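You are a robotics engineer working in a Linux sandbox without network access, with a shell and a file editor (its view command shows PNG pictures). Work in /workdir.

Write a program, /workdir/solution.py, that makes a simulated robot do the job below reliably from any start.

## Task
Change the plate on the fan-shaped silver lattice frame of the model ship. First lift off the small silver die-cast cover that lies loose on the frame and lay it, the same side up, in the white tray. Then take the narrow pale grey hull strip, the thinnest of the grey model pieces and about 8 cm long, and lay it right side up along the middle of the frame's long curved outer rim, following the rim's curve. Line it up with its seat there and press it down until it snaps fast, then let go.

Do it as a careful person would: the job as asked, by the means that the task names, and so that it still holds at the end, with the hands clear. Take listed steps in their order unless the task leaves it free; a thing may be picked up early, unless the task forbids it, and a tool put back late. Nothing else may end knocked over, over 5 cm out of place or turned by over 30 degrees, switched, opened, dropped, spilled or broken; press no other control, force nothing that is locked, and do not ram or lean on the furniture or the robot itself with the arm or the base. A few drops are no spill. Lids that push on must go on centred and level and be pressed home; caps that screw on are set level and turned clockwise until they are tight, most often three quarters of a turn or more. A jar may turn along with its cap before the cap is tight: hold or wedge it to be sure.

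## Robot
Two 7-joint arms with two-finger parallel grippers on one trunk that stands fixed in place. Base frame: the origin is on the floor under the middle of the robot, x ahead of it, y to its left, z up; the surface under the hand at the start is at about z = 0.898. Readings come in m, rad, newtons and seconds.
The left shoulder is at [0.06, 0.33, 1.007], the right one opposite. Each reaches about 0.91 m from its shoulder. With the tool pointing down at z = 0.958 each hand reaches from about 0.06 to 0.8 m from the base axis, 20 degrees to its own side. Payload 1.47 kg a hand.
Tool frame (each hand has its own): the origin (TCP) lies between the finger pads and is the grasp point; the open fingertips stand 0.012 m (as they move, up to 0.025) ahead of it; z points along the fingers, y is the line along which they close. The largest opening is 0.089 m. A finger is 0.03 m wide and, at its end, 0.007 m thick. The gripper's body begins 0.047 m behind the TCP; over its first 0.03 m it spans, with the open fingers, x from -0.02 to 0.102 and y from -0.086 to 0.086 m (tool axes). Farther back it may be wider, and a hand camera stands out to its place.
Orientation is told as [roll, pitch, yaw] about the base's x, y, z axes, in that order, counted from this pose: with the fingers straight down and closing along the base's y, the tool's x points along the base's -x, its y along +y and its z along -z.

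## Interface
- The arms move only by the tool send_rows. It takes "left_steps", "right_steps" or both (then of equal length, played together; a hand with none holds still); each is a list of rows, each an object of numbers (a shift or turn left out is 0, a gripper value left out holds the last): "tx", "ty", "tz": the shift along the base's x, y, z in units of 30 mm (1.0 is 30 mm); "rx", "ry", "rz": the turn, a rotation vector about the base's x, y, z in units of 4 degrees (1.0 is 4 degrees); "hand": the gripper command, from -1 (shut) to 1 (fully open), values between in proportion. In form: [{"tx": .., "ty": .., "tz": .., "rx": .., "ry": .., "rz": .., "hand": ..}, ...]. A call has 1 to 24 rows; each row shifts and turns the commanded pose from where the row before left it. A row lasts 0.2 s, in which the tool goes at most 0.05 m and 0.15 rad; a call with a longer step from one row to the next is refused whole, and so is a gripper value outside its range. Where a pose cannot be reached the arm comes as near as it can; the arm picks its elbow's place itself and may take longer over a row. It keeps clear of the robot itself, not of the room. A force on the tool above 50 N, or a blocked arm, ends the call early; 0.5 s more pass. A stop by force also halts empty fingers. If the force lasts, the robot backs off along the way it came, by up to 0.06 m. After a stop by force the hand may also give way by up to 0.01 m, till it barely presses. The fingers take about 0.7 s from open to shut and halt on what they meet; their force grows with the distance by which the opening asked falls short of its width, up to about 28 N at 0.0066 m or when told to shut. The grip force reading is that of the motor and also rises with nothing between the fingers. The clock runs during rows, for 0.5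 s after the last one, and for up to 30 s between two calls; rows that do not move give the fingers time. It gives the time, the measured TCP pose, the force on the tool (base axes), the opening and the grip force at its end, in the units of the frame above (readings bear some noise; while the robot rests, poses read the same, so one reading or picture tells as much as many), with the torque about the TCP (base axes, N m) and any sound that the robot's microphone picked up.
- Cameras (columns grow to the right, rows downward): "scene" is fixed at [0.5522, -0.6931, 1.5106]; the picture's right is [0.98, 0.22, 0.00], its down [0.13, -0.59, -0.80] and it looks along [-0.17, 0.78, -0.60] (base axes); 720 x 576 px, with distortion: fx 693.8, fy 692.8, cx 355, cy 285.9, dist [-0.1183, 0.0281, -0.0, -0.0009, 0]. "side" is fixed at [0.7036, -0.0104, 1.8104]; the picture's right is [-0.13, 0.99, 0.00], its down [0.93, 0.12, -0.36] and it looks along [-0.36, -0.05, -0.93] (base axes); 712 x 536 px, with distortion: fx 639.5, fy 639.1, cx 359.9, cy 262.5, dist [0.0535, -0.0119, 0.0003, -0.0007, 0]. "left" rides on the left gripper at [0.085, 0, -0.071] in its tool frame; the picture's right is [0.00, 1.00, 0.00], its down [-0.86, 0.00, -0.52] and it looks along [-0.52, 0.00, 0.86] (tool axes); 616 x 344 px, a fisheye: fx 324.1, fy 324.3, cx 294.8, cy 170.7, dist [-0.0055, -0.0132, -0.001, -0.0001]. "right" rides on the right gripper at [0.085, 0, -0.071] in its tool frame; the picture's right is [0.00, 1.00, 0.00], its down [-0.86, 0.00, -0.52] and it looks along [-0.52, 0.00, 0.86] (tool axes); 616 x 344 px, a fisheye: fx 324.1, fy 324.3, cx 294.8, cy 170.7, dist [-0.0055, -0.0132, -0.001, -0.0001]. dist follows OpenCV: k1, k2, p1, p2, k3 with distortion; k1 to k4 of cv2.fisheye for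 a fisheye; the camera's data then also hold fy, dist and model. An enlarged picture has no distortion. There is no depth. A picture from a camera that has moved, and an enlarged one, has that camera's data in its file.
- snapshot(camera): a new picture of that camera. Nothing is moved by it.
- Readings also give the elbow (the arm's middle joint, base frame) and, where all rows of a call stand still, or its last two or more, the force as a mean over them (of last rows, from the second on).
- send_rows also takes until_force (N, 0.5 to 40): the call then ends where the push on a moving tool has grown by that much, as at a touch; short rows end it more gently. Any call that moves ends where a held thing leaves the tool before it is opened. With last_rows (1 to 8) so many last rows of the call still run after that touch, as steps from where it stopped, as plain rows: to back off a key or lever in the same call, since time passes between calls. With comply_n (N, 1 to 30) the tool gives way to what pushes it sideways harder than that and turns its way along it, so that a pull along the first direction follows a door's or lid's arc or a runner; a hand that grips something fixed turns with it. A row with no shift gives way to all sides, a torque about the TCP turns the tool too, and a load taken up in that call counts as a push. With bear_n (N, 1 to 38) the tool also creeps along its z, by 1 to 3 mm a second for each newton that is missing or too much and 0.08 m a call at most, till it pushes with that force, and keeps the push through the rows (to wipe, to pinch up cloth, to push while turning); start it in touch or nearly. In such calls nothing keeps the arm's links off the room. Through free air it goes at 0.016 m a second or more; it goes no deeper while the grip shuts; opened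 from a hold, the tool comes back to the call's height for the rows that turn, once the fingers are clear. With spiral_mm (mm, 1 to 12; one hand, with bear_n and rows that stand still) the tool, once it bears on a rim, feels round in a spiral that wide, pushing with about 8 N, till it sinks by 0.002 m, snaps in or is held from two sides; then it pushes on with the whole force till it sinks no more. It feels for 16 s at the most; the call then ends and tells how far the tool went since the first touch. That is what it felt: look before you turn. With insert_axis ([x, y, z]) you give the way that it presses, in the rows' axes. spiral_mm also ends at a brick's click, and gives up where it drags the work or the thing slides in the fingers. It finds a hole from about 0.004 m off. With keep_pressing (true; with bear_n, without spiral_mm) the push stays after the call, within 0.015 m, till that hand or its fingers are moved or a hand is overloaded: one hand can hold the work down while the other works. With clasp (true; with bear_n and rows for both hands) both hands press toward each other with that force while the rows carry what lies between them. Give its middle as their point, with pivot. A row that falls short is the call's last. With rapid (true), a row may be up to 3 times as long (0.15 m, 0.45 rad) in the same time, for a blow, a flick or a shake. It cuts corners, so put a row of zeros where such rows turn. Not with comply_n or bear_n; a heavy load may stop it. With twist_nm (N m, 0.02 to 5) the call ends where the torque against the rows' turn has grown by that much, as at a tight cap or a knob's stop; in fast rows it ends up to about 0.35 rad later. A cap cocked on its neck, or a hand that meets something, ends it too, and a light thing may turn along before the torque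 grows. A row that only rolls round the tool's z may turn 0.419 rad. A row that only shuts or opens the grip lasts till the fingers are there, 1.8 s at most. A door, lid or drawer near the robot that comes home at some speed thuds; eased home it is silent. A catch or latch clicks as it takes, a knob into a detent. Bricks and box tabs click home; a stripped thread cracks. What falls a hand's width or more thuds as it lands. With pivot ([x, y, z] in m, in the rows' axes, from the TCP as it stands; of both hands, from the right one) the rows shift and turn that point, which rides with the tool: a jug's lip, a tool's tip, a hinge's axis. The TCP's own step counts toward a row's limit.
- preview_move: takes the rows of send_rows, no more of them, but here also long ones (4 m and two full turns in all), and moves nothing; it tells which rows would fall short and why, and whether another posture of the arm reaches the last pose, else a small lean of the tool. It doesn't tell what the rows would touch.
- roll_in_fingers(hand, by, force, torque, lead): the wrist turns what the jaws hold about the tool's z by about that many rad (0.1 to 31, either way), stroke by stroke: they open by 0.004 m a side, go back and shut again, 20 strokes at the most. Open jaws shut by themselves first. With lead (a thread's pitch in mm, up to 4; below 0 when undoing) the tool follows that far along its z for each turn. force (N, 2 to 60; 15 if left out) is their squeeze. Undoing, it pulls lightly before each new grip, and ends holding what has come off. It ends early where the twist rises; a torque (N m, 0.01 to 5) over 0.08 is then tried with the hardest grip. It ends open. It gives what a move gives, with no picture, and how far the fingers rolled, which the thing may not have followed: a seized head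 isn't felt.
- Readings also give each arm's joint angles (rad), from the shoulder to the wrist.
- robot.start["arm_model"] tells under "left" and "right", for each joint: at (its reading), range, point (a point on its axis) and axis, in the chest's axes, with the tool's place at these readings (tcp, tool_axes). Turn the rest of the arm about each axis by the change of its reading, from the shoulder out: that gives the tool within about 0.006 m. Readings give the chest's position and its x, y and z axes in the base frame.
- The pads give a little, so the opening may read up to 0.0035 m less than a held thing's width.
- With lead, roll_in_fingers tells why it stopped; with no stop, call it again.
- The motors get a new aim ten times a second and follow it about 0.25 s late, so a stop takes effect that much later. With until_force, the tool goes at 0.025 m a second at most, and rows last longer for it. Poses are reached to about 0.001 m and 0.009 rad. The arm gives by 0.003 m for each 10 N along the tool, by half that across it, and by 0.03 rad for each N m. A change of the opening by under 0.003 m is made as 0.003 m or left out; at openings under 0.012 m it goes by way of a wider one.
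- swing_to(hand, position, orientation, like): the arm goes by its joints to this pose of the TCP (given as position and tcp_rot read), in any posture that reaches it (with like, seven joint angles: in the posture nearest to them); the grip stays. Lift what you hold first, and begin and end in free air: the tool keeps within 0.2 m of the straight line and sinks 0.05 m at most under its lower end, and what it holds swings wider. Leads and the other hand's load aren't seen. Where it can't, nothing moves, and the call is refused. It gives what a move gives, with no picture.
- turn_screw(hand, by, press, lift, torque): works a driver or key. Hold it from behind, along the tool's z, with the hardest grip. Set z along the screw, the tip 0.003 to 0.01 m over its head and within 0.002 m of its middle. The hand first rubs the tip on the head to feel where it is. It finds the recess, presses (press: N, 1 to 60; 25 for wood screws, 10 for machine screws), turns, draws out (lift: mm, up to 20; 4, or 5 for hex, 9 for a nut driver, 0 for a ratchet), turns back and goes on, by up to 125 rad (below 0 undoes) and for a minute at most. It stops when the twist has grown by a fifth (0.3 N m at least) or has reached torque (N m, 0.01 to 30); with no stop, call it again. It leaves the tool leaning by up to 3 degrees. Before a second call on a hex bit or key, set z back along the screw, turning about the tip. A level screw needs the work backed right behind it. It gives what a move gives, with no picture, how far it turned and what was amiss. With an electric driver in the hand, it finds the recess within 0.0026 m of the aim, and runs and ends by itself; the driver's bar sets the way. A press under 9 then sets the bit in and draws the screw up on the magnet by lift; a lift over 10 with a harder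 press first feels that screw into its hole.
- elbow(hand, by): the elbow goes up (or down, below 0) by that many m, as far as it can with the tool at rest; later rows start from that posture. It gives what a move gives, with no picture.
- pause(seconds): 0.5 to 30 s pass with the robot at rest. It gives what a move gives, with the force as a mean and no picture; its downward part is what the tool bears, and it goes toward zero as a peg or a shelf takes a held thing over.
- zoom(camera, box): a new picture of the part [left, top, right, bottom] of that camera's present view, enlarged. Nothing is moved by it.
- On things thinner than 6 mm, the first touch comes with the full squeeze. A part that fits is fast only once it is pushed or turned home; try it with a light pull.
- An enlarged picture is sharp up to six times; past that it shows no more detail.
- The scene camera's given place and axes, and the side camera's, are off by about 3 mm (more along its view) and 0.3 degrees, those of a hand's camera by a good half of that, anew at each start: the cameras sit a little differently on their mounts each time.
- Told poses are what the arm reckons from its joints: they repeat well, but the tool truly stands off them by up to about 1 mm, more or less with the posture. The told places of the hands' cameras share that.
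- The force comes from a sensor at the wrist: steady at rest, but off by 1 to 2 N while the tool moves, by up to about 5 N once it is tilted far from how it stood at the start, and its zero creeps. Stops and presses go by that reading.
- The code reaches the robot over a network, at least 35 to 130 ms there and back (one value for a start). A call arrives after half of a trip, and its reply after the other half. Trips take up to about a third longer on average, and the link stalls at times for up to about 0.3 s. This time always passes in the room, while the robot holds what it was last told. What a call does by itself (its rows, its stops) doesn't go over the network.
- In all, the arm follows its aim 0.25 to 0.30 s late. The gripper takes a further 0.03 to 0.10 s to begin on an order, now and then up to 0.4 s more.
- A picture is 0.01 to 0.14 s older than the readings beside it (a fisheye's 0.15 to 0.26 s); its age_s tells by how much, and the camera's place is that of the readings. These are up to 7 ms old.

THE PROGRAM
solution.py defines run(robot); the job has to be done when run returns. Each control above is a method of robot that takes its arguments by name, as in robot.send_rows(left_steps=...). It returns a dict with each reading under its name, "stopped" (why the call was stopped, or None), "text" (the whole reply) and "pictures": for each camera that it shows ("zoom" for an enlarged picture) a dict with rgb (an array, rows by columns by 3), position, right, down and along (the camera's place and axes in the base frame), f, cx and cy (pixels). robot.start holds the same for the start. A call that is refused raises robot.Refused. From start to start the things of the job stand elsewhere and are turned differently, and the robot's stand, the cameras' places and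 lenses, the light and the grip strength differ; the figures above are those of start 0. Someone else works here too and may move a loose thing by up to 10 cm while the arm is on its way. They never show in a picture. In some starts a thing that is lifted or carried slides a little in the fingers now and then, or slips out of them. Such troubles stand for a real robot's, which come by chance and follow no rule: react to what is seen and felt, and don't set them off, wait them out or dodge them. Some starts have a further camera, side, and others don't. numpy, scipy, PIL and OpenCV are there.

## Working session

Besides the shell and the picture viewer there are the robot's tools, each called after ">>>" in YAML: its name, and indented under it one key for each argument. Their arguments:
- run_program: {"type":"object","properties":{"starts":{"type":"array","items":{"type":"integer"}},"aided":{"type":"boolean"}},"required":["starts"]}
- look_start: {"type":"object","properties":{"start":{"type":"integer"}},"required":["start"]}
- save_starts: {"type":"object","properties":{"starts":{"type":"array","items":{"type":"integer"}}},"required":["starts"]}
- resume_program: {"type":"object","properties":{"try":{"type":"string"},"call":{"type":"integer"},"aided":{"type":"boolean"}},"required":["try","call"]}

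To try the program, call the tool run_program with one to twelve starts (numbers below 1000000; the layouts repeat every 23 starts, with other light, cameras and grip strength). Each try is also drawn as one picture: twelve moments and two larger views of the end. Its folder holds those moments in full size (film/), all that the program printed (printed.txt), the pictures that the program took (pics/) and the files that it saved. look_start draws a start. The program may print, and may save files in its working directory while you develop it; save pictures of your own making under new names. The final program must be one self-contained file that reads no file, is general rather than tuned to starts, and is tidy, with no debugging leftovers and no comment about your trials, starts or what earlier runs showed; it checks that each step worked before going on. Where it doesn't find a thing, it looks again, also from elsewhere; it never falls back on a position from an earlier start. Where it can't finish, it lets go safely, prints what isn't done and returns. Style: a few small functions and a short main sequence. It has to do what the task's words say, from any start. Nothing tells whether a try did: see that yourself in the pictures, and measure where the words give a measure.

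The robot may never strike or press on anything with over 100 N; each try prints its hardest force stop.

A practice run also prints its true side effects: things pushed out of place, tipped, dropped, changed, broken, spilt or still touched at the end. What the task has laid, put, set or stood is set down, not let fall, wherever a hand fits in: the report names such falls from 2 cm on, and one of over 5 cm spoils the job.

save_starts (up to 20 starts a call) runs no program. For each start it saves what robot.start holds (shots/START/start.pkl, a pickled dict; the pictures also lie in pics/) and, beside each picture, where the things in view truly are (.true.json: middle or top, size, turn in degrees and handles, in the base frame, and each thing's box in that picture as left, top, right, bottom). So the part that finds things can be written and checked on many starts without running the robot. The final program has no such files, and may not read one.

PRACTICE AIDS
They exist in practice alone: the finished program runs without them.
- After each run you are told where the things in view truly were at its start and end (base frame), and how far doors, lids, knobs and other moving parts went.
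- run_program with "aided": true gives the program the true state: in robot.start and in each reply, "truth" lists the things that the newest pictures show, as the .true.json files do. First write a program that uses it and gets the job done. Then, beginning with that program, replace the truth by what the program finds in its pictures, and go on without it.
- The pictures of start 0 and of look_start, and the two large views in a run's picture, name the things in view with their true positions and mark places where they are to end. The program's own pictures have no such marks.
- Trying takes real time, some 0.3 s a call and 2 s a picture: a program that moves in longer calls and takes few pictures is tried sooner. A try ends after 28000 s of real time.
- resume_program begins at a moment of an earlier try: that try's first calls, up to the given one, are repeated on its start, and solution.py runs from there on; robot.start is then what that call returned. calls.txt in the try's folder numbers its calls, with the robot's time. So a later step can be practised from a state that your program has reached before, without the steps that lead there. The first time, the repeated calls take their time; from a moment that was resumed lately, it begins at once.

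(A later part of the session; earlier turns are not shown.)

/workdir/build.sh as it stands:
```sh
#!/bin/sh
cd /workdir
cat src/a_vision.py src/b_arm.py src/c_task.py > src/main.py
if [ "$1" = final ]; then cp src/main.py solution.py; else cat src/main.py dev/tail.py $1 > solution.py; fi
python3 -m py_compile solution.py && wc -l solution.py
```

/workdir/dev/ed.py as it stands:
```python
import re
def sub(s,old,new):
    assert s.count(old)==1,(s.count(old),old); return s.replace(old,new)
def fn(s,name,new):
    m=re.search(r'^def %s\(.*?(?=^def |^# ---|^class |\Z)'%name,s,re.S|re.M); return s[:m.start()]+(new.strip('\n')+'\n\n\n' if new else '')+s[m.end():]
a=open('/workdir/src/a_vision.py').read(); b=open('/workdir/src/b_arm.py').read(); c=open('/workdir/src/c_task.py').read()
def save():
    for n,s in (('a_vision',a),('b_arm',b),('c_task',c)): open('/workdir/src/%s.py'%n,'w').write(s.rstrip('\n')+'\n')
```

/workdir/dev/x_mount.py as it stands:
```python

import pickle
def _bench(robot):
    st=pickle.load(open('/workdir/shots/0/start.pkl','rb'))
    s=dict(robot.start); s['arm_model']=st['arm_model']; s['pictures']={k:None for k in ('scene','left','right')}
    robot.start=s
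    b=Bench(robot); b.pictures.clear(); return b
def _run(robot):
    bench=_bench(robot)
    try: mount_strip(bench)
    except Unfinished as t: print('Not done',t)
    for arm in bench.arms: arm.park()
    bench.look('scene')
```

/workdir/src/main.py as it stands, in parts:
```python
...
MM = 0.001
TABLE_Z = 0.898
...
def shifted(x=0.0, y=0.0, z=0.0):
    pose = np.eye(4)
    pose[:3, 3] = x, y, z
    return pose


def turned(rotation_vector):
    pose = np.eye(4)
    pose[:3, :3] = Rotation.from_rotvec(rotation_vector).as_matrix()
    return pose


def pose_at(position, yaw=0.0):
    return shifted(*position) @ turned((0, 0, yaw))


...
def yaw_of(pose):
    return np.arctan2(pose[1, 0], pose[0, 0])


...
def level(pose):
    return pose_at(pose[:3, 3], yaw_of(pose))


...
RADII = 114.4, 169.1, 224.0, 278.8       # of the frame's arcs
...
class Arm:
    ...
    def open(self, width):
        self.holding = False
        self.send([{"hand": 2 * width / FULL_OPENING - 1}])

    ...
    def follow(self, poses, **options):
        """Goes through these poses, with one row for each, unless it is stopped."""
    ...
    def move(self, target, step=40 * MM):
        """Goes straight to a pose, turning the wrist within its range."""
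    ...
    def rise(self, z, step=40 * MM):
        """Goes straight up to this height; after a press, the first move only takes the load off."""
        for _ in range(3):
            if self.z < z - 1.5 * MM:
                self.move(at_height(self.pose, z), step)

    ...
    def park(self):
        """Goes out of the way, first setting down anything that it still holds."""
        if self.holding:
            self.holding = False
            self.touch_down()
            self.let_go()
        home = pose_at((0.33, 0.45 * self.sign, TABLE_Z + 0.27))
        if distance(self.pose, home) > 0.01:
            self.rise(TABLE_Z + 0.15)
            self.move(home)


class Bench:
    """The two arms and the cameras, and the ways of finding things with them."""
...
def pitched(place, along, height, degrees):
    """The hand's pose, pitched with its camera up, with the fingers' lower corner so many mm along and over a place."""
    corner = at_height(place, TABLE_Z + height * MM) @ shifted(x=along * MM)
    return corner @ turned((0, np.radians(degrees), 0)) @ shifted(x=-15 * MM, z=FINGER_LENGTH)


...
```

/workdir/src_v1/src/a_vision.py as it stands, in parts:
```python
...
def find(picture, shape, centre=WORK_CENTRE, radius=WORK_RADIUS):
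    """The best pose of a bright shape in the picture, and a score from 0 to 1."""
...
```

```bash
cd /workdir; cat > dev/x_stuck.py <<'E'

def _run(robot):
    bench=_bench(robot); arm=bench.arms[0]
    def J(tag): print('##',tag,arm.reply['left_joint angles'],arm.reply['left_elbow'],'|',arm.reply['text'][:400].replace('\n',' ') if 'short' in arm.reply['text'] else '')
    J('start')
    frame=pose_at((0.4807,-0.162,0.9085),np.radians(-1.14)); side=1
    between = frame @ shifted(x=-RADII[-1] * MM) @ turned((0, 0, side * np.radians(22.5))) @ shifted(x=180 * MM)
    rest = level(between @ turned((0, 0, side * np.pi / 2)) @ shifted(x=14 * MM))
    place=pose_at((0.403,0.180,0.9),yaw_of(frame)+np.pi/2)
    arm.move(pitched(rest, 22, 60, 66)); J('over')
    arm.move(pitched(rest, 22, 25, 66), 8 * MM); J('down')
    arm.move(pitched(place, 30, 25, 66), 20 * MM); J('place')
    swing = [(30, 15 - a / 7 + 64 * np.sin(np.radians(a)), 66 - a) for a in range(8, 113, 8)]
    for w in swing:
        arm.follow([pitched(place,*w)]); J('swing %d'%w[2])
    print(arm.reply['text'])
E
cat dev/x_mount.py dev/x_stuck.py > /tmp/x.py; ./build.sh /tmp/x.py
```

```text
874 solution.py
```

>>> resume_program:
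  try: "063_start27"
  call: 574
  aided: true

```text
start 27: the program crashed; ended at 908 s after 13 calls; force stops 3, the hardest at 60 N; side effects: pressed on bench with the arm or base; picture: runs/064_start27/film.png
truly, at the start (base frame, m): die-cast hull cover middle [0.421, -0.161, 0.912], turned -90.0 degrees; parts tray top [0.67, 0.0, 0.903], turned -90.0 degrees; metal ship frame middle [0.39, -0.16, 0.903], turned -90.0 degrees; narrow hull strip middle [0.399, 0.198, 0.899], turned -90.0 degrees; strip of black tape middle [0.599, -0.161, 0.9], turned -90.0 degrees; tweezers middle [0.646, 0.13, 0.905], turned -21.0 degrees; tweezers leg middle [0.641, 0.138, 0.905], turned to -0.0 degrees (shut 0.0, open 5.0); computer mouse middle [0.661, -0.287, 0.918], turned -78.0 degrees; phone middle [0.645, 0.293, 0.906], turned -96.0 degrees; nipper handle middle [0.661, -0.177, 0.904], turned to -0.0 degrees (shut 0.0, open 16.0); model holder stand middle [0.61, -0.442, 0.93], turned -90.0 degrees; remote number 9 key middle [0.701, 0.211, 0.917], slid to -0.0 (shut 0.0, open 0.001); parts tray middle [0.67, 0.0, 0.91], turned -90.0 degrees
truly, at the end (base frame, m): die-cast hull cover middle [0.671, 0.003, 0.909], turned 89.0 degrees; parts tray top [0.67, 0.0, 0.903], turned -90.0 degrees; metal ship frame middle [0.387, -0.163, 0.903], turned -90.0 degrees; narrow hull strip middle [0.403, 0.167, 0.899], turned -77.0 degrees; tweezers middle [0.646, 0.13, 0.905], turned -21.0 degrees; tweezers leg middle [0.641, 0.138, 0.905], turned to -0.0 degrees (shut 0.0, open 5.0); phone middle [0.645, 0.293, 0.906], turned -96.0 degrees; cable clip middle [0.607, 0.405, 0.906], turned -62.0 degrees; remote number 9 key middle [0.701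, 0.211, 0.917], slid to -0.0 (shut 0.0, open 0.001); remote number 6 key middle [0.711, 0.208, 0.917], slid to -0.0 (shut 0.0, open 0.001); measuring cup middle [0.714, 0.16, 0.916], turned -90.0 degrees; remote number 3 key middle [0.721, 0.204, 0.917], slid to -0.0 (shut 0.0, open 0.001); wooden stick middle [0.723, 0.178, 0.911], turned 141.0 degrees; long screwdriver middle [0.693, 0.196, 0.904], turned 156.0 degrees; port frame screw middle [0.307, -0.118, 0.913], turned to 0.0 degrees (shut 0.0, open 3240.0); parts tray middle [0.67, 0.0, 0.91], turned -90.0 degrees
truly, parts that move: tweezers leg turns from 0 (shut) to 5 (open) degrees: -0 at the start, -0 to -0 on the way, -0 at the end; nipper handle turns from 0 (shut) to 16 (open) degrees: -0 at the start, -0 to -0 on the way, -0 at the end; remote number 9 key slides from 0 (shut) to 1 (open) mm: -0 at the start, -0 to -0 on the way, -0 at the end; remote number 8 key slides from 0 (shut) to 1 (open) mm: -0 at the start, -0 to -0 on the way, -0 at the end; remote number 6 key slides from 0 (shut) to 1 (open) mm: -0 at the start, -0 to -0 on the way, -0 at the end; remote number 5 key slides from 0 (shut) to 1 (open) mm: -0 at the start, -0 to -0 on the way, -0 at the end; remote number 3 key slides from 0 (shut) to 1 (open) mm: -0 at the start, -0 to -0 on the way, -0 at the end; port frame screw turns from 0 (shut) to 3240 (open) degrees: 0 at the start, 0 to 0 on the way, 0 at the end
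slips 0
Traceback (most recent call last):
  File "solution.py", line 840, in run
    with contextlib.redirect_stdout(buf): _run(_Spy(robot))
                                          ~~~~^^^^^^^^^^^^^
  File "solution.py", line 873, in _run
    arm.follow([pitched(place,*w)]); J('swing %d'%w[2])
    ~~~~~~~~~~^^^^^^^^^^^^^^^^^^^^^
  File "solution.py", line 369, in follow
    if self.send(rows[first:first + 24], **options):
       ~~~~~~~~~^^^^^^^^^^^^^^^^^^^^^^^^^^^^^^^^^^^
  File "solution.py", line 344, in send
    self.reply = self.robot.send_rows(**{f"{self.side}_steps": rows}, **options)
                 ~~~~~~~~~~~~~~~~~~~~^^^^^^^^^^^^^^^^^^^^^^^^^^^^^^^^^^^^^^^^^^^
  File "solution.py", line 809, in call
    r=getattr(s.r,name)(**kw); _N[0]+=1
Refused: row 1 steps farther than a row can; nothing moved
```

```bash
cd /workdir; cat runs/064_start27/log.txt | cut -c1-700
```

```text
      TRUE die-cast hull cover ([0.671, 0.003, 0.909], 89.0, 0)
      TRUE parts tray ([0.67, 0.0], -90.0)
      TRUE metal ship frame ([0.387, -0.163, 0.903], -90.0, 0)
## start [1.672, -1.258, -0.56, 1.672, -0.986, 2.608, -3.019] [0.115, 0.591, 1.139] | 
  1 893.1 L send<follow n=24  p=[347.0, 20.2, 1002.6] rot=[-22.2, 54.4, 84.2] F=[-1.6, 0.7, 0.8] op=19.6 g=0  
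      TRUE narrow hull strip ([0.403, 0.167, 0.899], -77.0, 0)
  2 894.5 L send<follow n=3  p=[349.5, -41.4, 980.8] rot=[-0.2, 65.7, 111.0] F=[-1.4, 1.4, 1.3] op=19.6 g=0  
## over [1.995, -0.293, -1.398, 2.812, -0.642, -0.674, -0.017] [0.1379, 0.378, 1.2901] | 
  3 896.2 L send<follow n=5  p=[349.5, -42.5, 946.6] rot=[-0.1, 66.2, 111.4] F=[-1.3, 0.9, 1.2] op=19.6 g=0  
## down [2.457, -0.351, -1.824, 2.833, -0.49, -0.798, -0.22] [0.1801, 0.362, 1.2779] | 
  4 899.7 L send<follow n=14  p=[404.1, 227.3, 946.2] rot=[0.9, 66.1, 89.8] F=[-2.5, 0.5, 0.6] op=19.6 g=0  
## place [2.047, -0.663, -2.279, 2.105, -2.452, -1.093, 0.817] [0.1911, 0.4958, 1.217] | 
  5 900.6 L send<follow n=1  p=[404.7, 222.6, 947.5] rot=[0.1, 58.0, 88.7] F=[-2.5, 1.2, 0.4] op=19.6 g=0  
## swing 58 [2.08, -0.543, -2.269, 2.101, -2.484, -1.066, 0.897] [0.1831, 0.4679, 1.2401] | 
  6 901.6 L send<follow n=1  p=[403.5, 219.3, 955.6] rot=[-0.4, 49.9, 88.6] F=[-1.5, 0.7, 0.3] op=19.6 g=0  
## swing 50 [2.103, -0.407, -2.251, 2.098, -2.51, -1.058, 0.993] [0.169, 0.435, 1.2629] | 
  7 902.5 L send<follow n=1  p=[403.9, 216.6, 963.9] rot=[0.2, 42.3, 89.3] F=[-1.9, 0.3, 0.1] op=19.6 g=0  
## swing 42 [2.155, -0.3, -2.25, 2.065, -2.562, -1.065, 1.121] [0.159, 0.4062, 1.277] | 
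  8 903.5 L send<follow n=1  p=[403.7, 210.3, 972.4] rot=[0.0, 33.7, 88.7] F=[-1.0, 0.1, -0.3] op=19.6 g=0  
## swing 34 [2.236, -0.216, -2.241, 2.014, -2.658, -1.07, 1.281] [0.1509, 0.379, 1.286] | 
  9 904.3 L send<follow n=1  p=[403.5, 208.3, 976.9] rot=[0.1, 26.3, 89.0] F=[-0.4, 0.1, -0.4] op=19.6 g=0  
## swing 26 [2.316, -0.171, -2.236, 1.967, -2.772, -1.075, 1.443] [0.1459, 0.3619, 1.29] | 
 10 905.2 L send<follow n=1  p=[403.3, 203.3, 982.2] rot=[-0.2, 17.7, 88.7] F=[-0.7, 0.3, -0.3] op=19.6 g=0  
## swing 18 [2.429, -0.154, -2.222, 1.908, -2.936, -1.089, 1.656] [0.1449, 0.3479, 1.2919] | 
 11 906.3 L send<follow n=1  p=[403.3, 199.6, 985.3] rot=[0.1, 10.1, 88.7] F=[0.2, 0.5, 0.0] op=19.6 g=0  
## swing 10 [2.74, -0.147, -2.433, 1.854, -3.06, -1.133, 1.813] [0.1489, 0.3311, 1.2912] | 
 12 907.4 L send<follow n=1  p=[402.8, 198.4, 985.9] rot=[-0.2, 7.3, 88.7] F=[-0.2, 0.2, 0.0] op=19.6 g=0  
## swing 2 [2.96, -0.134, -2.637, 1.841, -3.079, -1.143, 1.843] [0.1479, 0.32, 1.291] | clock: 907.4 left_position: [0.4028, 0.1984, 0.9859] left_tcp_rot: [-0.004, 0.128, 1.548] left_contact_force: [-0.2, 0.2, 0.0] left_ft_torque: [-0.02, -0.04, -0.02] left_opening: 0.0196 left_grip_force: 0.0 left_joint angles: [2.96, -0.134, -2.637, 1.841, -3.079, -1.143, 1.843] left_elbow: [0.1479, 0.32, 1.291] left hand out of reach, approached as far as the arm can: row 1 (row 1: joint 1, 5 at i
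```

View /workdir/runs/064_start27/film.png

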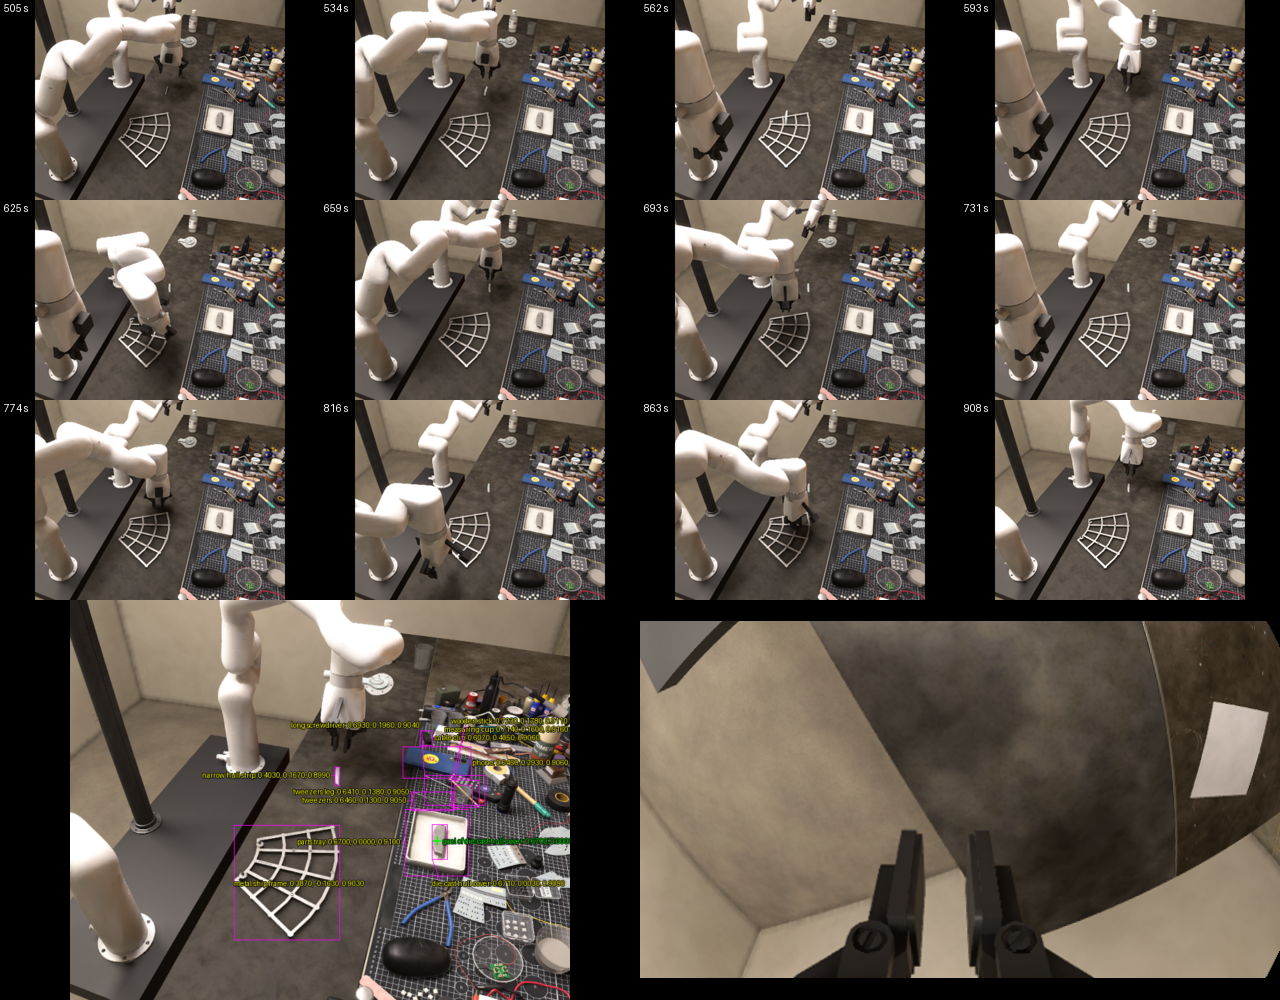

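```bash
cd /workdir; cat runs/063_start27/printed.txt | head -5; ls runs/063_start27; cat > dev/x_posture.py <<'E'

def _run(robot):
    bench=Bench(robot); arm=bench.arms[0]; bench.arms[1].park()
    def J(tag):
        t=arm.reply['text']; i=t.find('out of reach')
        print('##',tag,np.round(arm.reply['left_joint angles'],2).tolist(),np.round(arm.reply['left_elbow'],2).tolist(),'SHORT '+t[i:i+160].replace('\n',' ') if i>=0 else '')
        return i>=0
    J('start')
    def cycle(fx,fy,hx,hy):
        print('## ---',fx,fy,hx,hy)
        frame=pose_at((fx+0.09,fy,0.9085),0); side=1
        between = frame @ shifted(x=-RADII[-1] * MM) @ turned((0, 0, side * np.radians(22.5))) @ shifted(x=180 * MM)
        rest = level(between @ turned((0, 0, side * np.pi / 2)) @ shifted(x=14 * MM))
        place=pose_at((hx,hy,0.9),yaw_of(frame)+np.pi/2)
        arm.park(); J('park')
        arm.move(pitched(rest, 22, 60, 66)); J('over')
        arm.move(pitched(rest, 22, 25, 66), 8 * MM); J('down')
        arm.move(pitched(place, 30, 25, 66), 20 * MM); J('place')
        swing = [(30, 25 - a / 7 + 64 * np.sin(np.radians(a)), 66 - a) for a in range(8, 113, 8)]
        arm.follow([pitched(place,*w) for w in swing]); J('swung')
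        arm.rise(TABLE_Z+0.12)
    for c in ((0.39,-0.16,0.40,0.18),)*4+((0.30,-0.18,0.36,0.19),(0.30,-0.01,0.44,0.19),(0.47,-0.18,0.36,0.11),(0.47,-0.01,0.44,0.11)):
        cycle(*c)
E
./build.sh dev/x_posture.py
```

```text
slips 10
calls.txt
film
film.png
log.txt
pics
printed.txt
solution.py
868 solution.py
```

>>> run_program:
  starts: [0]

```text
start 0: the program ran to its end; ended at 163 s after 60 calls; force stops 0; side effects: none; picture: runs/065_start0/film.png
truly, at the start (base frame, m): die-cast hull cover middle [0.451, -0.101, 0.912], turned -90.0 degrees; parts tray top [0.62, -0.05, 0.903], turned -90.0 degrees; metal ship frame middle [0.42, -0.1, 0.903], turned -90.0 degrees; narrow hull strip middle [0.349, 0.148, 0.899], turned -90.0 degrees; port frame screw middle [0.339, -0.056, 0.913], turned to -0.0 degrees (shut 0.0, open 3240.0); starboard frame screw middle [0.339, -0.144, 0.913], turned to -0.0 degrees (shut 0.0, open 3240.0); tweezers middle [0.596, 0.08, 0.905], turned -21.0 degrees; tweezers leg middle [0.591, 0.088, 0.905], turned to -0.0 degrees (shut 0.0, open 5.0); phone middle [0.595, 0.243, 0.906], turned -96.0 degrees; remote number 9 key middle [0.651, 0.16, 0.917], slid to -0.0 (shut 0.0, open 0.001); remote number 8 key middle [0.654, 0.17, 0.917], slid to -0.0 (shut 0.0, open 0.001); strip of black tape middle [0.549, -0.211, 0.9], turned -90.0 degrees; remote number 6 key middle [0.661, 0.157, 0.917], slid to -0.0 (shut 0.0, open 0.001); remote number 7 key middle [0.657, 0.181, 0.917], slid to -0.0 (shut 0.0, open 0.001); measuring cup middle [0.664, 0.11, 0.916], turned -90.0 degrees; remote number 5 key middle [0.664, 0.167, 0.917], slid to -0.0 (shut 0.0, open 0.001)
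truly, at the end (base frame, m): die-cast hull cover middle [0.451, -0.101, 0.912], turned -90.0 degrees; parts tray top [0.62, -0.05, 0.903], turned -90.0 degrees; metal ship frame middle [0.42, -0.1, 0.903], turned -90.0 degrees; narrow hull strip middle [0.349, 0.148, 0.899], turned -90.0 degrees; tweezers middle [0.596, 0.08, 0.905], turned -21.0 degrees; tweezers leg middle [0.591, 0.088, 0.905], turned to -0.0 degrees (shut 0.0, open 5.0); phone middle [0.595, 0.243, 0.906], turned -96.0 degrees; port frame screw middle [0.339, -0.056, 0.913], turned to -0.0 degrees (shut 0.0, open 3240.0); remote number 9 key middle [0.651, 0.16, 0.917], slid to -0.0 (shut 0.0, open 0.001); remote number 8 key middle [0.654, 0.17, 0.917], slid to -0.0 (shut 0.0, open 0.001); remote number 7 key middle [0.657, 0.181, 0.917], slid to -0.0 (shut 0.0, open 0.001); remote number 6 key middle [0.661, 0.157, 0.917], slid to -0.0 (shut 0.0, open 0.001); measuring cup middle [0.664, 0.11, 0.916], turned -90.0 degrees; remote number 5 key middle [0.664, 0.167, 0.917], slid to -0.0 (shut 0.0, open 0.001); remote number 4 key middle [0.667, 0.177, 0.917], slid to -0.0 (shut 0.0, open 0.001); remote number 3 key middle [0.671, 0.154, 0.917], slid to -0.0 (shut 0.0, open 0.001)
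truly, parts that move: port frame screw turns from 0 (shut) to 3240 (open) degrees: -0 at the start, -0 to -0 on the way, -0 at the end; starboard frame screw turns from 0 (shut) to 3240 (open) degrees: -0 at the start, -0 to -0 on the way, -0 at the end; tweezers leg turns from 0 (shut) to 5 (open) degrees: -0 at the start, -0 to -0 on the way, -0 at the end; remote number 9 key slides from 0 (shut) to 1 (open) mm: -0 at the start, -0 to -0 on the way, -0 at the end; remote number 8 key slides from 0 (shut) to 1 (open) mm: -0 at the start, -0 to -0 on the way, -0 at the end; remote number 6 key slides from 0 (shut) to 1 (open) mm: -0 at the start, -0 to -0 on the way, -0 at the end; remote number 7 key slides from 0 (shut) to 1 (open) mm: -0 at the start, -0 to -0 on the way, -0 at the end; remote number 5 key slides from 0 (shut) to 1 (open) mm: -0 at the start, -0 to -0 on the way, -0 at the end
slips 0
```

```bash
cd /workdir; grep '##' runs/065_start0/log.txt | cut -c1-260
```

```text
## start [0.92, -0.35, -0.26, 1.98, -0.09, 1.49, -2.46] [0.04, 0.38, 1.3] 
## --- 0.39 -0.16 0.4 0.18
## park [0.96, -0.91, -0.65, 1.91, -0.54, 1.97, -2.85] [-0.03, 0.52, 1.22] 
## over [2.27, -0.88, -1.24, 2.84, 0.52, -0.68, -1.19] [0.24, 0.46, 1.21] 
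## down [2.4, -0.99, -1.44, 2.86, 0.39, -0.79, -1.24] [0.27, 0.46, 1.17] 
## place [1.2, -1.08, -1.44, 2.62, 0.1, 0.85, -1.68] [0.02, 0.59, 1.15] 
## swung [1.09, 0.08, -0.33, 2.04, -0.52, 1.63, -0.68] [0.11, 0.28, 1.3] 
## --- 0.39 -0.16 0.4 0.18
## park [1.23, -1.07, -0.65, 1.88, -0.67, 2.12, -2.66] [0.01, 0.56, 1.18] 
## over [2.16, -0.68, -1.28, 2.87, 0.15, -0.61, -0.8] [0.2, 0.45, 1.24] 
## down [2.35, -0.72, -1.52, 2.87, 0.07, -0.74, -0.83] [0.23, 0.43, 1.23] 
## place [1.23, -1.38, -1.5, 2.61, -0.28, 0.89, -1.4] [0.01, 0.62, 1.07] 
## swung [1.41, 0.09, -0.66, 2.04, -0.51, 1.62, -0.7] [0.1, 0.27, 1.3] 
## --- 0.39 -0.16 0.4 0.18
## park [1.48, -1.23, -0.59, 1.84, -0.78, 2.3, -2.46] [0.07, 0.59, 1.14] 
## over [2.02, -0.4, -1.34, 2.85, -0.39, -0.64, -0.24] [0.15, 0.4, 1.28] 
## down [2.4, -0.42, -1.72, 2.86, -0.36, -0.78, -0.34] [0.19, 0.38, 1.27] 
## place [1.26, -1.69, -1.52, 2.58, -0.61, 1.02, -1.12] [0.02, 0.62, 0.98] 
## swung [1.93, 0.21, -1.23, 2.04, -0.41, 1.57, -0.8] [0.08, 0.24, 1.29] 
## --- 0.39 -0.16 0.4 0.18
## park [1.8, -1.4, -0.46, 1.79, -0.88, 2.54, -2.22] [0.15, 0.6, 1.1] 
## over [2.01, -1.47, -1.4, 2.71, -2.03, 0.6, 0.66] [0.23, 0.57, 1.05] 
## down [2.06, -1.52, -1.5, 2.7, -2.23, 0.62, 0.78] [0.24, 0.56, 1.03] 
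## place [1.26, -1.7, -1.52, 2.58, -0.63, 1.02, -1.1] [0.02, 0.62, 0.97] 
## swung [1.96, 0.21, -1.26, 2.05, -0.41, 1.56, -0.8] [0.08, 0.24, 1.29] 
## --- 0.3 -0.18 0.36 0.19
## park [1.82, -1.4, -0.44, 1.79, -0.88, 2.56, -2.2] [0.15, 0.6, 1.1] 
## over [2.17, -1.25, -1.3, 2.8, -2.37, 0.64, 1.38] [0.26, 0.53, 1.11] 
## down [2.21, -1.26, -1.42, 2.81, -2.53, 0.68, 1.43] [0.27, 0.52, 1.1] 
## place [1.67, -0.85, -1.89, 2.24, -2.75, -0.95, 1.06] [0.13, 0.56, 1.19] 
## swung [1.66, 1.21, -1.66, 1.75, -2.74, -1.5, 1.49] [0.09, 0.05, 1.12] 
## --- 0.3 -0.01 0.44 0.19
## park [1.72, 0.13, -2.24, 1.55, -3.06, -1.65, -0.48] [0.1, 0.32, 1.3] SHORT out of reach, approached as far as the arm can: row 17 (row 17: joint 5, 6 at its end (1 is at the shoulder); short by 0.007 m and 0.035 rad) right_position: [0
## over [2.31, 0.61, -2.43, 3.14, -1.46, -1.46, 0.56] [-0.01, 0.21, 1.27] 
## down [2.29, 0.56, -2.4, 3.15, -1.43, -1.44, 0.5] [0.0, 0.21, 1.27] SHORT out of reach, approached as far as the arm can: row 2 (row 2: the arm would meet the robot's body; short by 0.007 m and 0.0 rad) right_position: [0.3297, -0.449
## place [2.27, -0.64, -2.52, 1.97, -2.35, -1.19, 0.76] [0.22, 0.47, 1.22] 
## swung [3.06, -0.23, -2.8, 1.69, -3.06, -1.2, 1.79] [0.18, 0.32, 1.28] SHORT out of reach, approached as far as the arm can: row 8 (row 8: joint 1, 5 at its end (1 is at the shoulder); short by 0.004 m and 0.122 rad) right_position: [0.3
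## --- 0.47 -0.18 0.36 0.11
## park [2.68, 0.0, -2.75, 1.64, -3.06, -1.51, 0.7] [0.11, 0.33, 1.3] SHORT out of reach, approached as far as the arm can: row 7 (row 7: joint 3, 5 at its end (1 is at the shoulder); short by 0.008 m and 0.052 rad) right_position: [0.3
## over [2.71, -0.27, -2.2, 2.52, -0.87, -0.67, 0.21] [0.18, 0.34, 1.28] 
## down [2.75, -0.44, -2.2, 2.56, -0.68, -0.7, -0.09] [0.22, 0.35, 1.26] 
## place [2.14, -0.43, -2.33, 2.42, -2.14, -1.03, 0.57] [0.18, 0.44, 1.26] 
## swung [1.56, 1.09, -1.35, 1.41, -2.87, -1.66, 1.82] [0.12, 0.07, 1.13] 
## --- 0.47 -0.01 0.44 0.11
## park [1.76, 0.13, -2.26, 1.56, -3.06, -1.65, -0.45] [0.1, 0.32, 1.3] SHORT out of reach, approached as far as the arm can: row 17 (row 17: joint 5, 6 at its end (1 is at the shoulder); short by 0.012 m and 0.052 rad) right_position: [0
## over [1.9, -0.27, -1.96, 2.57, -1.58, -0.83, 0.5] [0.14, 0.4, 1.28] 
## down [1.98, -0.44, -2.05, 2.62, -1.53, -0.71, 0.29] [0.16, 0.45, 1.26] 
## place [2.3, -0.66, -2.36, 2.05, -2.29, -1.01, 0.81] [0.23, 0.46, 1.22] 
## swung [3.06, -0.3, -2.62, 1.62, -3.05, -1.15, 1.95] [0.19, 0.31, 1.27] SHORT out of reach, approached as far as the arm can: row 7 (row 7: joint 1, 5 at its end (1 is at the shoulder); short by 0.003 m and 0.07 rad) right_position: [0.32
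```

```bash
cd /workdir; cp -r src src_v5; python3 - <<'E'
exec(open('dev/ed.py').read())
b=sub(b,'''        """Goes out of the way, first setting down anything that it still holds."""''','''        """Goes out of the way and back to its first posture, after setting down anything that it still holds."""''')
b=sub(b,'''            self.move(home)
''','''            self.move(home)
            self.reply = self.robot.swing_to(hand=self.side, position=home[:3, 3].tolist(), orientation=[0, 0, 0],
                                             like=self.robot.start[f"{self.side}_joint angles"])
''')
save()
E
python3 - <<'E'
s=open('/workdir/dev/x_posture.py').read()
i=s.index('    for c in ')
s=s[:i]+'''    for c in ((0.39,-0.16,0.40,0.18),)*2+tuple((fx,fy,hx,hy) for fx in (0.29,0.48) for fy in (-0.19,0.0) for hx,hy in ((0.35,0.10),(0.35,0.2),(0.45,0.1),(0.45,0.2))):
        cycle(*c)
'''
open('/workdir/dev/x_posture.py','w').write(s)
E
./build.sh dev/x_posture.py
```

```text
870 solution.py
```

>>> run_program:
  starts: [0]
  aided: true

```text
start 0: the program ran to its end; ended at 387 s after 147 calls; force stops 0; side effects: none; picture: runs/066_start0/film.png
truly, at the start (base frame, m): die-cast hull cover middle [0.451, -0.101, 0.912], turned -90.0 degrees; parts tray top [0.62, -0.05, 0.903], turned -90.0 degrees; metal ship frame middle [0.42, -0.1, 0.903], turned -90.0 degrees; narrow hull strip middle [0.349, 0.148, 0.899], turned -90.0 degrees; port frame screw middle [0.339, -0.056, 0.913], turned to -0.0 degrees (shut 0.0, open 3240.0); starboard frame screw middle [0.339, -0.144, 0.913], turned to -0.0 degrees (shut 0.0, open 3240.0); tweezers middle [0.596, 0.08, 0.905], turned -21.0 degrees; tweezers leg middle [0.591, 0.088, 0.905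], turned to -0.0 degrees (shut 0.0, open 5.0); phone middle [0.595, 0.243, 0.906], turned -96.0 degrees; remote number 9 key middle [0.651, 0.16, 0.917], slid to -0.0 (shut 0.0, open 0.001); remote number 8 key middle [0.654, 0.17, 0.917], slid to -0.0 (shut 0.0, open 0.001); strip of black tape middle [0.549, -0.211, 0.9], turned -90.0 degrees; remote number 6 key middle [0.661, 0.157, 0.917], slid to -0.0 (shut 0.0, open 0.001); remote number 7 key middle [0.657, 0.181, 0.917], slid to -0.0 (shut 0.0, open 0.001); measuring cup middle [0.664, 0.11, 0.916], turned -90.0 degrees; remote number 5 key middle [0.664, 0.167, 0.917], slid to -0.0 (shut 0.0, open 0.001)
truly, at the end (base frame, m): die-cast hull cover middle [0.451, -0.101, 0.912], turned -90.0 degrees; parts tray top [0.62, -0.05, 0.903], turned -90.0 degrees; metal ship frame middle [0.42, -0.1, 0.903], turned -90.0 degrees; narrow hull strip middle [0.349, 0.148, 0.899], turned -90.0 degrees; phone middle [0.595, 0.243, 0.906], turned -96.0 degrees; tweezers leg middle [0.591, 0.088, 0.905], turned to -0.0 degrees (shut 0.0, open 5.0); tweezers middle [0.596, 0.08, 0.905], turned -21.0 degrees; cable clip middle [0.557, 0.355, 0.906], turned -62.0 degrees; remote number 9 key middle [0.651, 0.16, 0.917], slid to -0.0 (shut 0.0, open 0.001); remote number 8 key middle [0.654, 0.17, 0.917], slid to -0.0 (shut 0.0, open 0.001); remote number 7 key middle [0.657, 0.181, 0.917], slid to -0.0 (shut 0.0, open 0.001); remote number 6 key middle [0.661, 0.157, 0.917], slid to -0.0 (shut 0.0, open 0.001); remote number 5 key middle [0.664, 0.167, 0.917], slid to -0.0 (shut 0.0, open 0.001); remote number 4 key middle [0.667, 0.177, 0.917], slid to -0.0 (shut 0.0, open 0.001); remote number 3 key middle [0.671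, 0.154, 0.917], slid to -0.0 (shut 0.0, open 0.001); remote number 2 key middle [0.674, 0.164, 0.917], slid to -0.0 (shut 0.0, open 0.001)
truly, parts that move: port frame screw turns from 0 (shut) to 3240 (open) degrees: -0 at the start, -0 to -0 on the way, -0 at the end; starboard frame screw turns from 0 (shut) to 3240 (open) degrees: -0 at the start, -0 to -0 on the way, -0 at the end; tweezers leg turns from 0 (shut) to 5 (open) degrees: -0 at the start, -0 to -0 on the way, -0 at the end; remote number 9 key slides from 0 (shut) to 1 (open) mm: -0 at the start, -0 to -0 on the way, -0 at the end; remote number 8 key slides from 0 (shut) to 1 (open) mm: -0 at the start, -0 to -0 on the way, -0 at the end; remote number 6 key slides from 0 (shut) to 1 (open) mm: -0 at the start, -0 to -0 on the way, -0 at the end; remote number 7 key slides from 0 (shut) to 1 (open) mm: -0 at the start, -0 to -0 on the way, -0 at the end; remote number 5 key slides from 0 (shut) to 1 (open) mm: -0 at the start, -0 to -0 on the way, -0 at the end
slips 0
```

```bash
cd /workdir; grep '##' runs/066_start0/log.txt | cut -c1-230; grep -B1 -A1 swing_to runs/066_start0/log.txt | head -12 | cut -c1-200
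```

```text
## start [0.92, -0.35, -0.26, 1.98, -0.09, 1.49, -2.46] [0.04, 0.38, 1.3] 
## --- 0.39 -0.16 0.4 0.18
## park [1.01, -0.94, -0.65, 1.9, -0.57, 2.0, -2.81] [-0.03, 0.53, 1.21] 
## over [2.25, -0.86, -1.25, 2.84, 0.46, -0.66, -1.14] [0.23, 0.46, 1.21] 
## down [2.38, -0.93, -1.45, 2.86, 0.34, -0.77, -1.16] [0.26, 0.45, 1.19] 
## place [1.2, -1.12, -1.45, 2.62, 0.06, 0.85, -1.65] [0.01, 0.59, 1.14] 
## swung [1.13, 0.08, -0.37, 2.03, -0.52, 1.64, -0.69] [0.11, 0.27, 1.3] 
## --- 0.39 -0.16 0.4 0.18
## park [1.01, -0.94, -0.65, 1.9, -0.57, 2.0, -2.82] [-0.03, 0.53, 1.21] 
## over [2.24, -0.85, -1.24, 2.85, 0.46, -0.65, -1.13] [0.23, 0.46, 1.21] 
## down [2.38, -0.92, -1.45, 2.86, 0.33, -0.76, -1.14] [0.26, 0.45, 1.19] 
## place [1.2, -1.14, -1.46, 2.62, 0.04, 0.85, -1.64] [0.01, 0.59, 1.13] 
## swung [1.14, 0.08, -0.39, 2.03, -0.52, 1.64, -0.69] [0.11, 0.27, 1.3] 
## --- 0.29 -0.19 0.35 0.1
## park [1.01, -0.93, -0.66, 1.9, -0.57, 2.0, -2.82] [-0.03, 0.53, 1.22] 
## over [2.27, -0.43, -1.0, 2.96, 0.35, -0.82, -0.52] [0.16, 0.38, 1.29] 
## down [2.63, -0.22, -1.48, 2.97, 0.09, -0.97, -0.26] [0.14, 0.31, 1.29] 
## place [1.28, -1.49, -1.53, 2.83, -0.54, 0.68, -1.12] [0.03, 0.62, 1.03] 
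## swung [1.73, 0.24, -0.83, 1.91, -0.33, 1.7, -0.66] [0.08, 0.22, 1.28] 
## --- 0.29 -0.19 0.35 0.2
## park [1.01, -0.94, -0.65, 1.9, -0.57, 2.0, -2.82] [-0.02, 0.53, 1.21] 
## over [2.25, -0.41, -0.98, 2.96, 0.36, -0.82, -0.51] [0.15, 0.37, 1.29] 
## down [2.65, -0.19, -1.52, 2.97, 0.03, -0.98, -0.21] [0.13, 0.31, 1.3] 
## place [1.02, -1.67, -1.5, 2.7, -0.53, 1.11, -1.2] [-0.05, 0.61, 0.98] 
## swung [1.53, -0.11, -0.69, 2.2, -0.56, 1.68, -0.57] [0.09, 0.32, 1.3] 
## --- 0.29 -0.19 0.45 0.1
## park [1.01, -0.94, -0.65, 1.9, -0.57, 2.0, -2.81] [-0.03, 0.53, 1.21] 
## over [2.26, -0.42, -1.0, 2.96, 0.34, -0.82, -0.52] [0.15, 0.37, 1.29] 
## down [2.64, -0.21, -1.49, 2.97, 0.06, -0.97, -0.24] [0.14, 0.31, 1.29] 
## place [1.6, -1.51, -1.56, 2.5, -0.56, 0.7, -1.1] [0.12, 0.62, 1.03] 
## swung [3.06, -0.85, -1.78, 1.54, -1.05, 2.22, -0.3] [0.29, 0.3, 1.19] 
## --- 0.29 -0.19 0.45 0.2
## park [1.01, -0.94, -0.65, 1.9, -0.57, 2.0, -2.82] [-0.03, 0.53, 1.21] 
## over [2.23, -0.41, -0.97, 2.96, 0.35, -0.81, -0.51] [0.15, 0.37, 1.29] 
## down [2.62, -0.18, -1.49, 2.97, 0.04, -0.97, -0.2] [0.13, 0.31, 1.3] 
## place [1.39, -1.59, -1.52, 2.4, -0.51, 1.02, -1.22] [0.06, 0.63, 1.0] 
## swung [2.74, -0.37, -1.93, 1.91, -0.82, 1.81, -0.55] [0.19, 0.33, 1.27] 
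## --- 0.29 0.0 0.35 0.1
## park [1.01, -0.94, -0.65, 1.9, -0.57, 2.0, -2.82] [-0.02, 0.53, 1.21] 
## over [0.32, -1.63, -0.31, 3.16, 0.49, 1.03, -1.4] [-0.22, 0.44, 1.04] SHORT out of reach, approached as far as the arm can: row 20 (row 20: the arm would meet the robot's body; short by 0.015 m and 0.087 rad) right_position: [0
## down [0.29, -1.62, -0.29, 3.16, 0.53, 1.04, -1.43] [-0.22, 0.43, 1.04] SHORT out of reach, approached as far as the arm can: row 1 (row 1: the arm would meet the robot's body; short by 0.006 m and 0.035 rad) right_position: [0.
## place [1.04, -0.73, -1.06, 2.81, 0.78, 0.8, -2.07] [0.01, 0.51, 1.24] 
## swung [0.75, 0.17, 0.23, 1.9, -0.46, 1.77, -0.51] [0.13, 0.25, 1.29] 
## --- 0.29 0.0 0.35 0.2
## park [1.01, -0.94, -0.65, 1.9, -0.57, 1.99, -2.82] [-0.03, 0.53, 1.21] 
## over [0.29, -1.62, -0.32, 3.16, 0.5, 1.04, -1.43] [-0.22, 0.43, 1.04] SHORT out of reach, approached as far as the arm can: row 20 (row 20: the arm would meet the robot's body; short by 0.016 m and 0.087 rad) right_position: [0
## down [0.28, -1.62, -0.3, 3.16, 0.52, 1.05, -1.45] [-0.22, 0.43, 1.04] SHORT out of reach, approached as far as the arm can: row 1 (row 1: the arm would meet the robot's body; short by 0.007 m and 0.035 rad) right_position: [0.3
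## place [0.82, -0.74, -1.22, 2.71, 0.5, 1.08, -2.06] [-0.03, 0.5, 1.24] 
## swung [0.54, -0.09, 0.27, 2.22, -0.5, 1.64, -0.64] [0.07, 0.3, 1.3] 
## --- 0.29 0.0 0.45 0.1
## park [1.0, -0.94, -0.65, 1.91, -0.56, 1.99, -2.82] [-0.03, 0.52, 1.22] 
## over [0.32, -1.62, -0.32, 3.16, 0.49, 1.03, -1.42] [-0.22, 0.44, 1.04] SHORT out of reach, approached as far as the arm can: row 20 (row 20: the arm would meet the robot's body; short by 0.016 m and 0.087 rad) right_position: [
## down [0.28, -1.61, -0.29, 3.16, 0.54, 1.05, -1.45] [-0.22, 0.43, 1.04] SHORT out of reach, approached as far as the arm can: row 1 (row 1: the arm would meet the robot's body; short by 0.006 m and 0.035 rad) right_position: [0.
## place [1.52, -0.49, -1.48, 2.46, 0.9, 0.9, -2.17] [0.11, 0.47, 1.27] 
## swung [1.15, 0.4, -0.4, 1.65, -0.42, 1.69, -0.77] [0.14, 0.2, 1.26] 
## --- 0.29 0.0 0.45 0.2
## park [1.02, -0.94, -0.65, 1.9, -0.57, 2.0, -2.81] [-0.02, 0.53, 1.21] 
## over [0.28, -1.62, -0.3, 3.16, 0.53, 1.05, -1.44] [-0.22, 0.42, 1.04] SHORT out of reach, approached as far as the arm can: row 20 (row 20: the arm would meet the robot's body; short by 0.015 m and 0.087 rad) right_position: [0
## down [0.28, -1.62, -0.3, 3.16, 0.52, 1.05, -1.44] [-0.22, 0.43, 1.04] SHORT out of reach, approached as far as the arm can: row 1 (row 1: the arm would meet the robot's body; short by 0.007 m and 0.035 rad) right_position: [0.3
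## place [1.37, -0.59, -1.59, 2.39, 0.63, 1.07, -2.12] [0.08, 0.5, 1.25] 
## swung [0.93, 0.16, -0.28, 1.94, -0.57, 1.59, -0.77] [0.13, 0.26, 1.29] 
## --- 0.48 -0.19 0.35 0.1
## park [1.01, -0.94, -0.65, 1.9, -0.57, 2.0, -2.81] [-0.02, 0.53, 1.21] 
## over [2.43, -0.96, -1.45, 2.53, 0.57, -0.53, -1.43] [0.27, 0.44, 1.18] 
## down [2.49, -1.04, -1.55, 2.55, 0.48, -0.6, -1.44] [0.29, 0.44, 1.16] 
## place [1.19, -1.06, -1.28, 2.86, 0.28, 0.61, -1.71] [0.02, 0.58, 1.16] 
## swung [1.07, 0.18, -0.11, 1.89, -0.42, 1.75, -0.55] [0.12, 0.24, 1.29] 
## --- 0.48 -0.19 0.35 0.2
## park [1.01, -0.94, -0.66, 1.9, -0.57, 2.0, -2.81] [-0.02, 0.53, 1.21] 
## over [2.42, -0.94, -1.44, 2.53, 0.59, -0.52, -1.44] [0.27, 0.44, 1.18] 
## down [2.49, -1.06, -1.55, 2.55, 0.47, -0.6, -1.45] [0.29, 0.44, 1.15] 
## place [0.92, -1.05, -1.34, 2.74, 0.16, 0.98, -1.77] [-0.05, 0.56, 1.16] 
## swung [0.82, -0.08, 0.0, 2.21, -0.51, 1.65, -0.63] [0.08, 0.31, 1.3] 
## --- 0.48 -0.19 0.45 0.1
## park [1.01, -0.94, -0.66, 1.9, -0.57, 2.0, -2.81] [-0.03, 0.53, 1.21] 
## over [2.43, -0.95, -1.44, 2.53, 0.58, -0.52, -1.43] [0.27, 0.44, 1.18] 
## down [2.49, -1.05, -1.55, 2.55, 0.48, -0.6, -1.45] [0.29, 0.44, 1.15] 
## place [1.57, -1.0, -1.5, 2.53, 0.27, 0.61, -1.72] [0.11, 0.57, 1.17] 
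## swung [1.44, 0.49, -0.78, 1.64, -0.28, 1.66, -0.89] [0.12, 0.16, 1.25] 
## --- 0.48 -0.19 0.45 0.2
## park [1.01, -0.93, -0.66, 1.9, -0.57, 2.0, -2.82] [-0.02, 0.53, 1.22] 
## over [2.43, -0.94, -1.44, 2.52, 0.59, -0.52, -1.43] [0.27, 0.44, 1.18] 
## down [2.49, -1.05, -1.54, 2.55, 0.48, -0.6, -1.45] [0.29, 0.44, 1.15] 
## place [1.36, -1.01, -1.55, 2.42, 0.18, 0.92, -1.76] [0.06, 0.58, 1.16] 
## swung [1.19, 0.17, -0.56, 1.95, -0.54, 1.56, -0.8] [0.12, 0.25, 1.29] 
## --- 0.48 0.0 0.35 0.1
## park [1.01, -0.94, -0.65, 1.9, -0.57, 2.0, -2.82] [-0.02, 0.53, 1.21] 
## over [1.46, -1.0, -1.17, 2.82, 0.51, 0.04, -1.54] [0.08, 0.57, 1.18] 
## down [1.56, -1.06, -1.32, 2.84, 0.48, -0.06, -1.63] [0.11, 0.58, 1.16] 
## place [1.19, -1.04, -1.27, 2.85, 0.3, 0.62, -1.72] [0.02, 0.58, 1.17] 
## swung [1.04, 0.17, -0.08, 1.9, -0.42, 1.76, -0.54] [0.12, 0.24, 1.29] 
## --- 0.48 0.0 0.35 0.2
## park [1.02, -0.95, -0.65, 1.9, -0.58, 2.0, -2.81] [-0.02, 0.53, 1.21] 
## over [1.47, -1.0, -1.18, 2.82, 0.5, 0.03, -1.54] [0.08, 0.57, 1.18] 
## down [1.56, -1.06, -1.32, 2.84, 0.47, -0.06, -1.62] [0.11, 0.58, 1.16] 
## place [0.94, -1.04, -1.35, 2.73, 0.17, 0.98, -1.78] [-0.04, 0.56, 1.16] 
## swung [0.81, -0.09, 0.01, 2.22, -0.52, 1.65, -0.62] [0.08, 0.31, 1.3] 
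## --- 0.48 0.0 0.45 0.1
## park [1.02, -0.95, -0.65, 1.9, -0.58, 2.0, -2.8] [-0.02, 0.53, 1.21] 
## over [1.48, -1.01, -1.19, 2.82, 0.48, 0.02, -1.53] [0.09, 0.57, 1.18] 
## down [1.56, -1.06, -1.33, 2.84, 0.45, -0.06, -1.61] [0.11, 0.58, 1.16] 
## place [1.57, -0.99, -1.5, 2.52, 0.28, 0.61, -1.73] [0.11, 0.57, 1.17] 
## swung [1.42, 0.49, -0.76, 1.64, -0.29, 1.66, -0.88] [0.12, 0.17, 1.25] 
## --- 0.48 0.0 0.45 0.2
## park [1.01, -0.94, -0.66, 1.9, -0.57, 2.0, -2.82] [-0.02, 0.53, 1.21] 
## over [1.48, -1.0, -1.17, 2.82, 0.52, 0.02, -1.55] [0.08, 0.57, 1.18] 
## down [1.56, -1.05, -1.31, 2.84, 0.49, -0.05, -1.63] [0.11, 0.58, 1.16] 
## place [1.36, -0.98, -1.55, 2.42, 0.21, 0.92, -1.79] [0.06, 0.58, 1.17] 
## swung [1.17, 0.17, -0.54, 1.95, -0.54, 1.56, -0.8] [0.12, 0.25, 1.29] 
  1   2.3 R send<follow n=8  p=[329.7, -449.8, 1168.0] rot=[0.2, 0.0, 0.0] F=[-0.1, 0.3, -0.2] op=88.7 g=0  
  2 swing_to {'hand': 'right', 'position': [0.33, -0.45, 1.1680000000000001], 'orientation': [0, 0, 0], 'like': [1.183, -0.414, -0.457, 1.77, -0.182, 1.745, -2.412]}
## start [0.92, -0.35, -0.26, 1.98, -0.09, 1.49, -2.46] [0.04, 0.38, 1.3] 
--
  3   5.7 L send<follow n=9  p=[329.6, 450.3, 1167.3] rot=[-0.2, 0.0, 0.0] F=[0.0, -0.1, 0.3] op=88.7 g=0  
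  4 swing_to {'hand': 'left', 'position': [0.33, 0.45, 1.1680000000000001], 'orientation': [0, 0, 0], 'like': [0.918, -0.347, -0.262, 1.984, -0.089, 1.494, -2.463]}
## park [1.01, -0.94, -0.65, 1.9, -0.57, 2.0, -2.81] [-0.03, 0.53, 1.21] 
--
 11  28.2 L send<follow n=17  p=[331.2, 449.7, 1168.5] rot=[-0.1, -0.2, 0.1] F=[0.1, -0.1, 0.2] op=88.7 g=0  
 12 swing_to {'hand': 'left', 'position': [0.33, 0.45, 1.1680000000000001], 'orientation': [0, 0, 0], 'like': [0.918, -0.347, -0.262, 1.984, -0.089, 1.494, -2.463]}
## park [1.01, -0.94, -0.65, 1.9, -0.57, 2.0, -2.82] [-0.03, 0.53, 1.21] 
--
```

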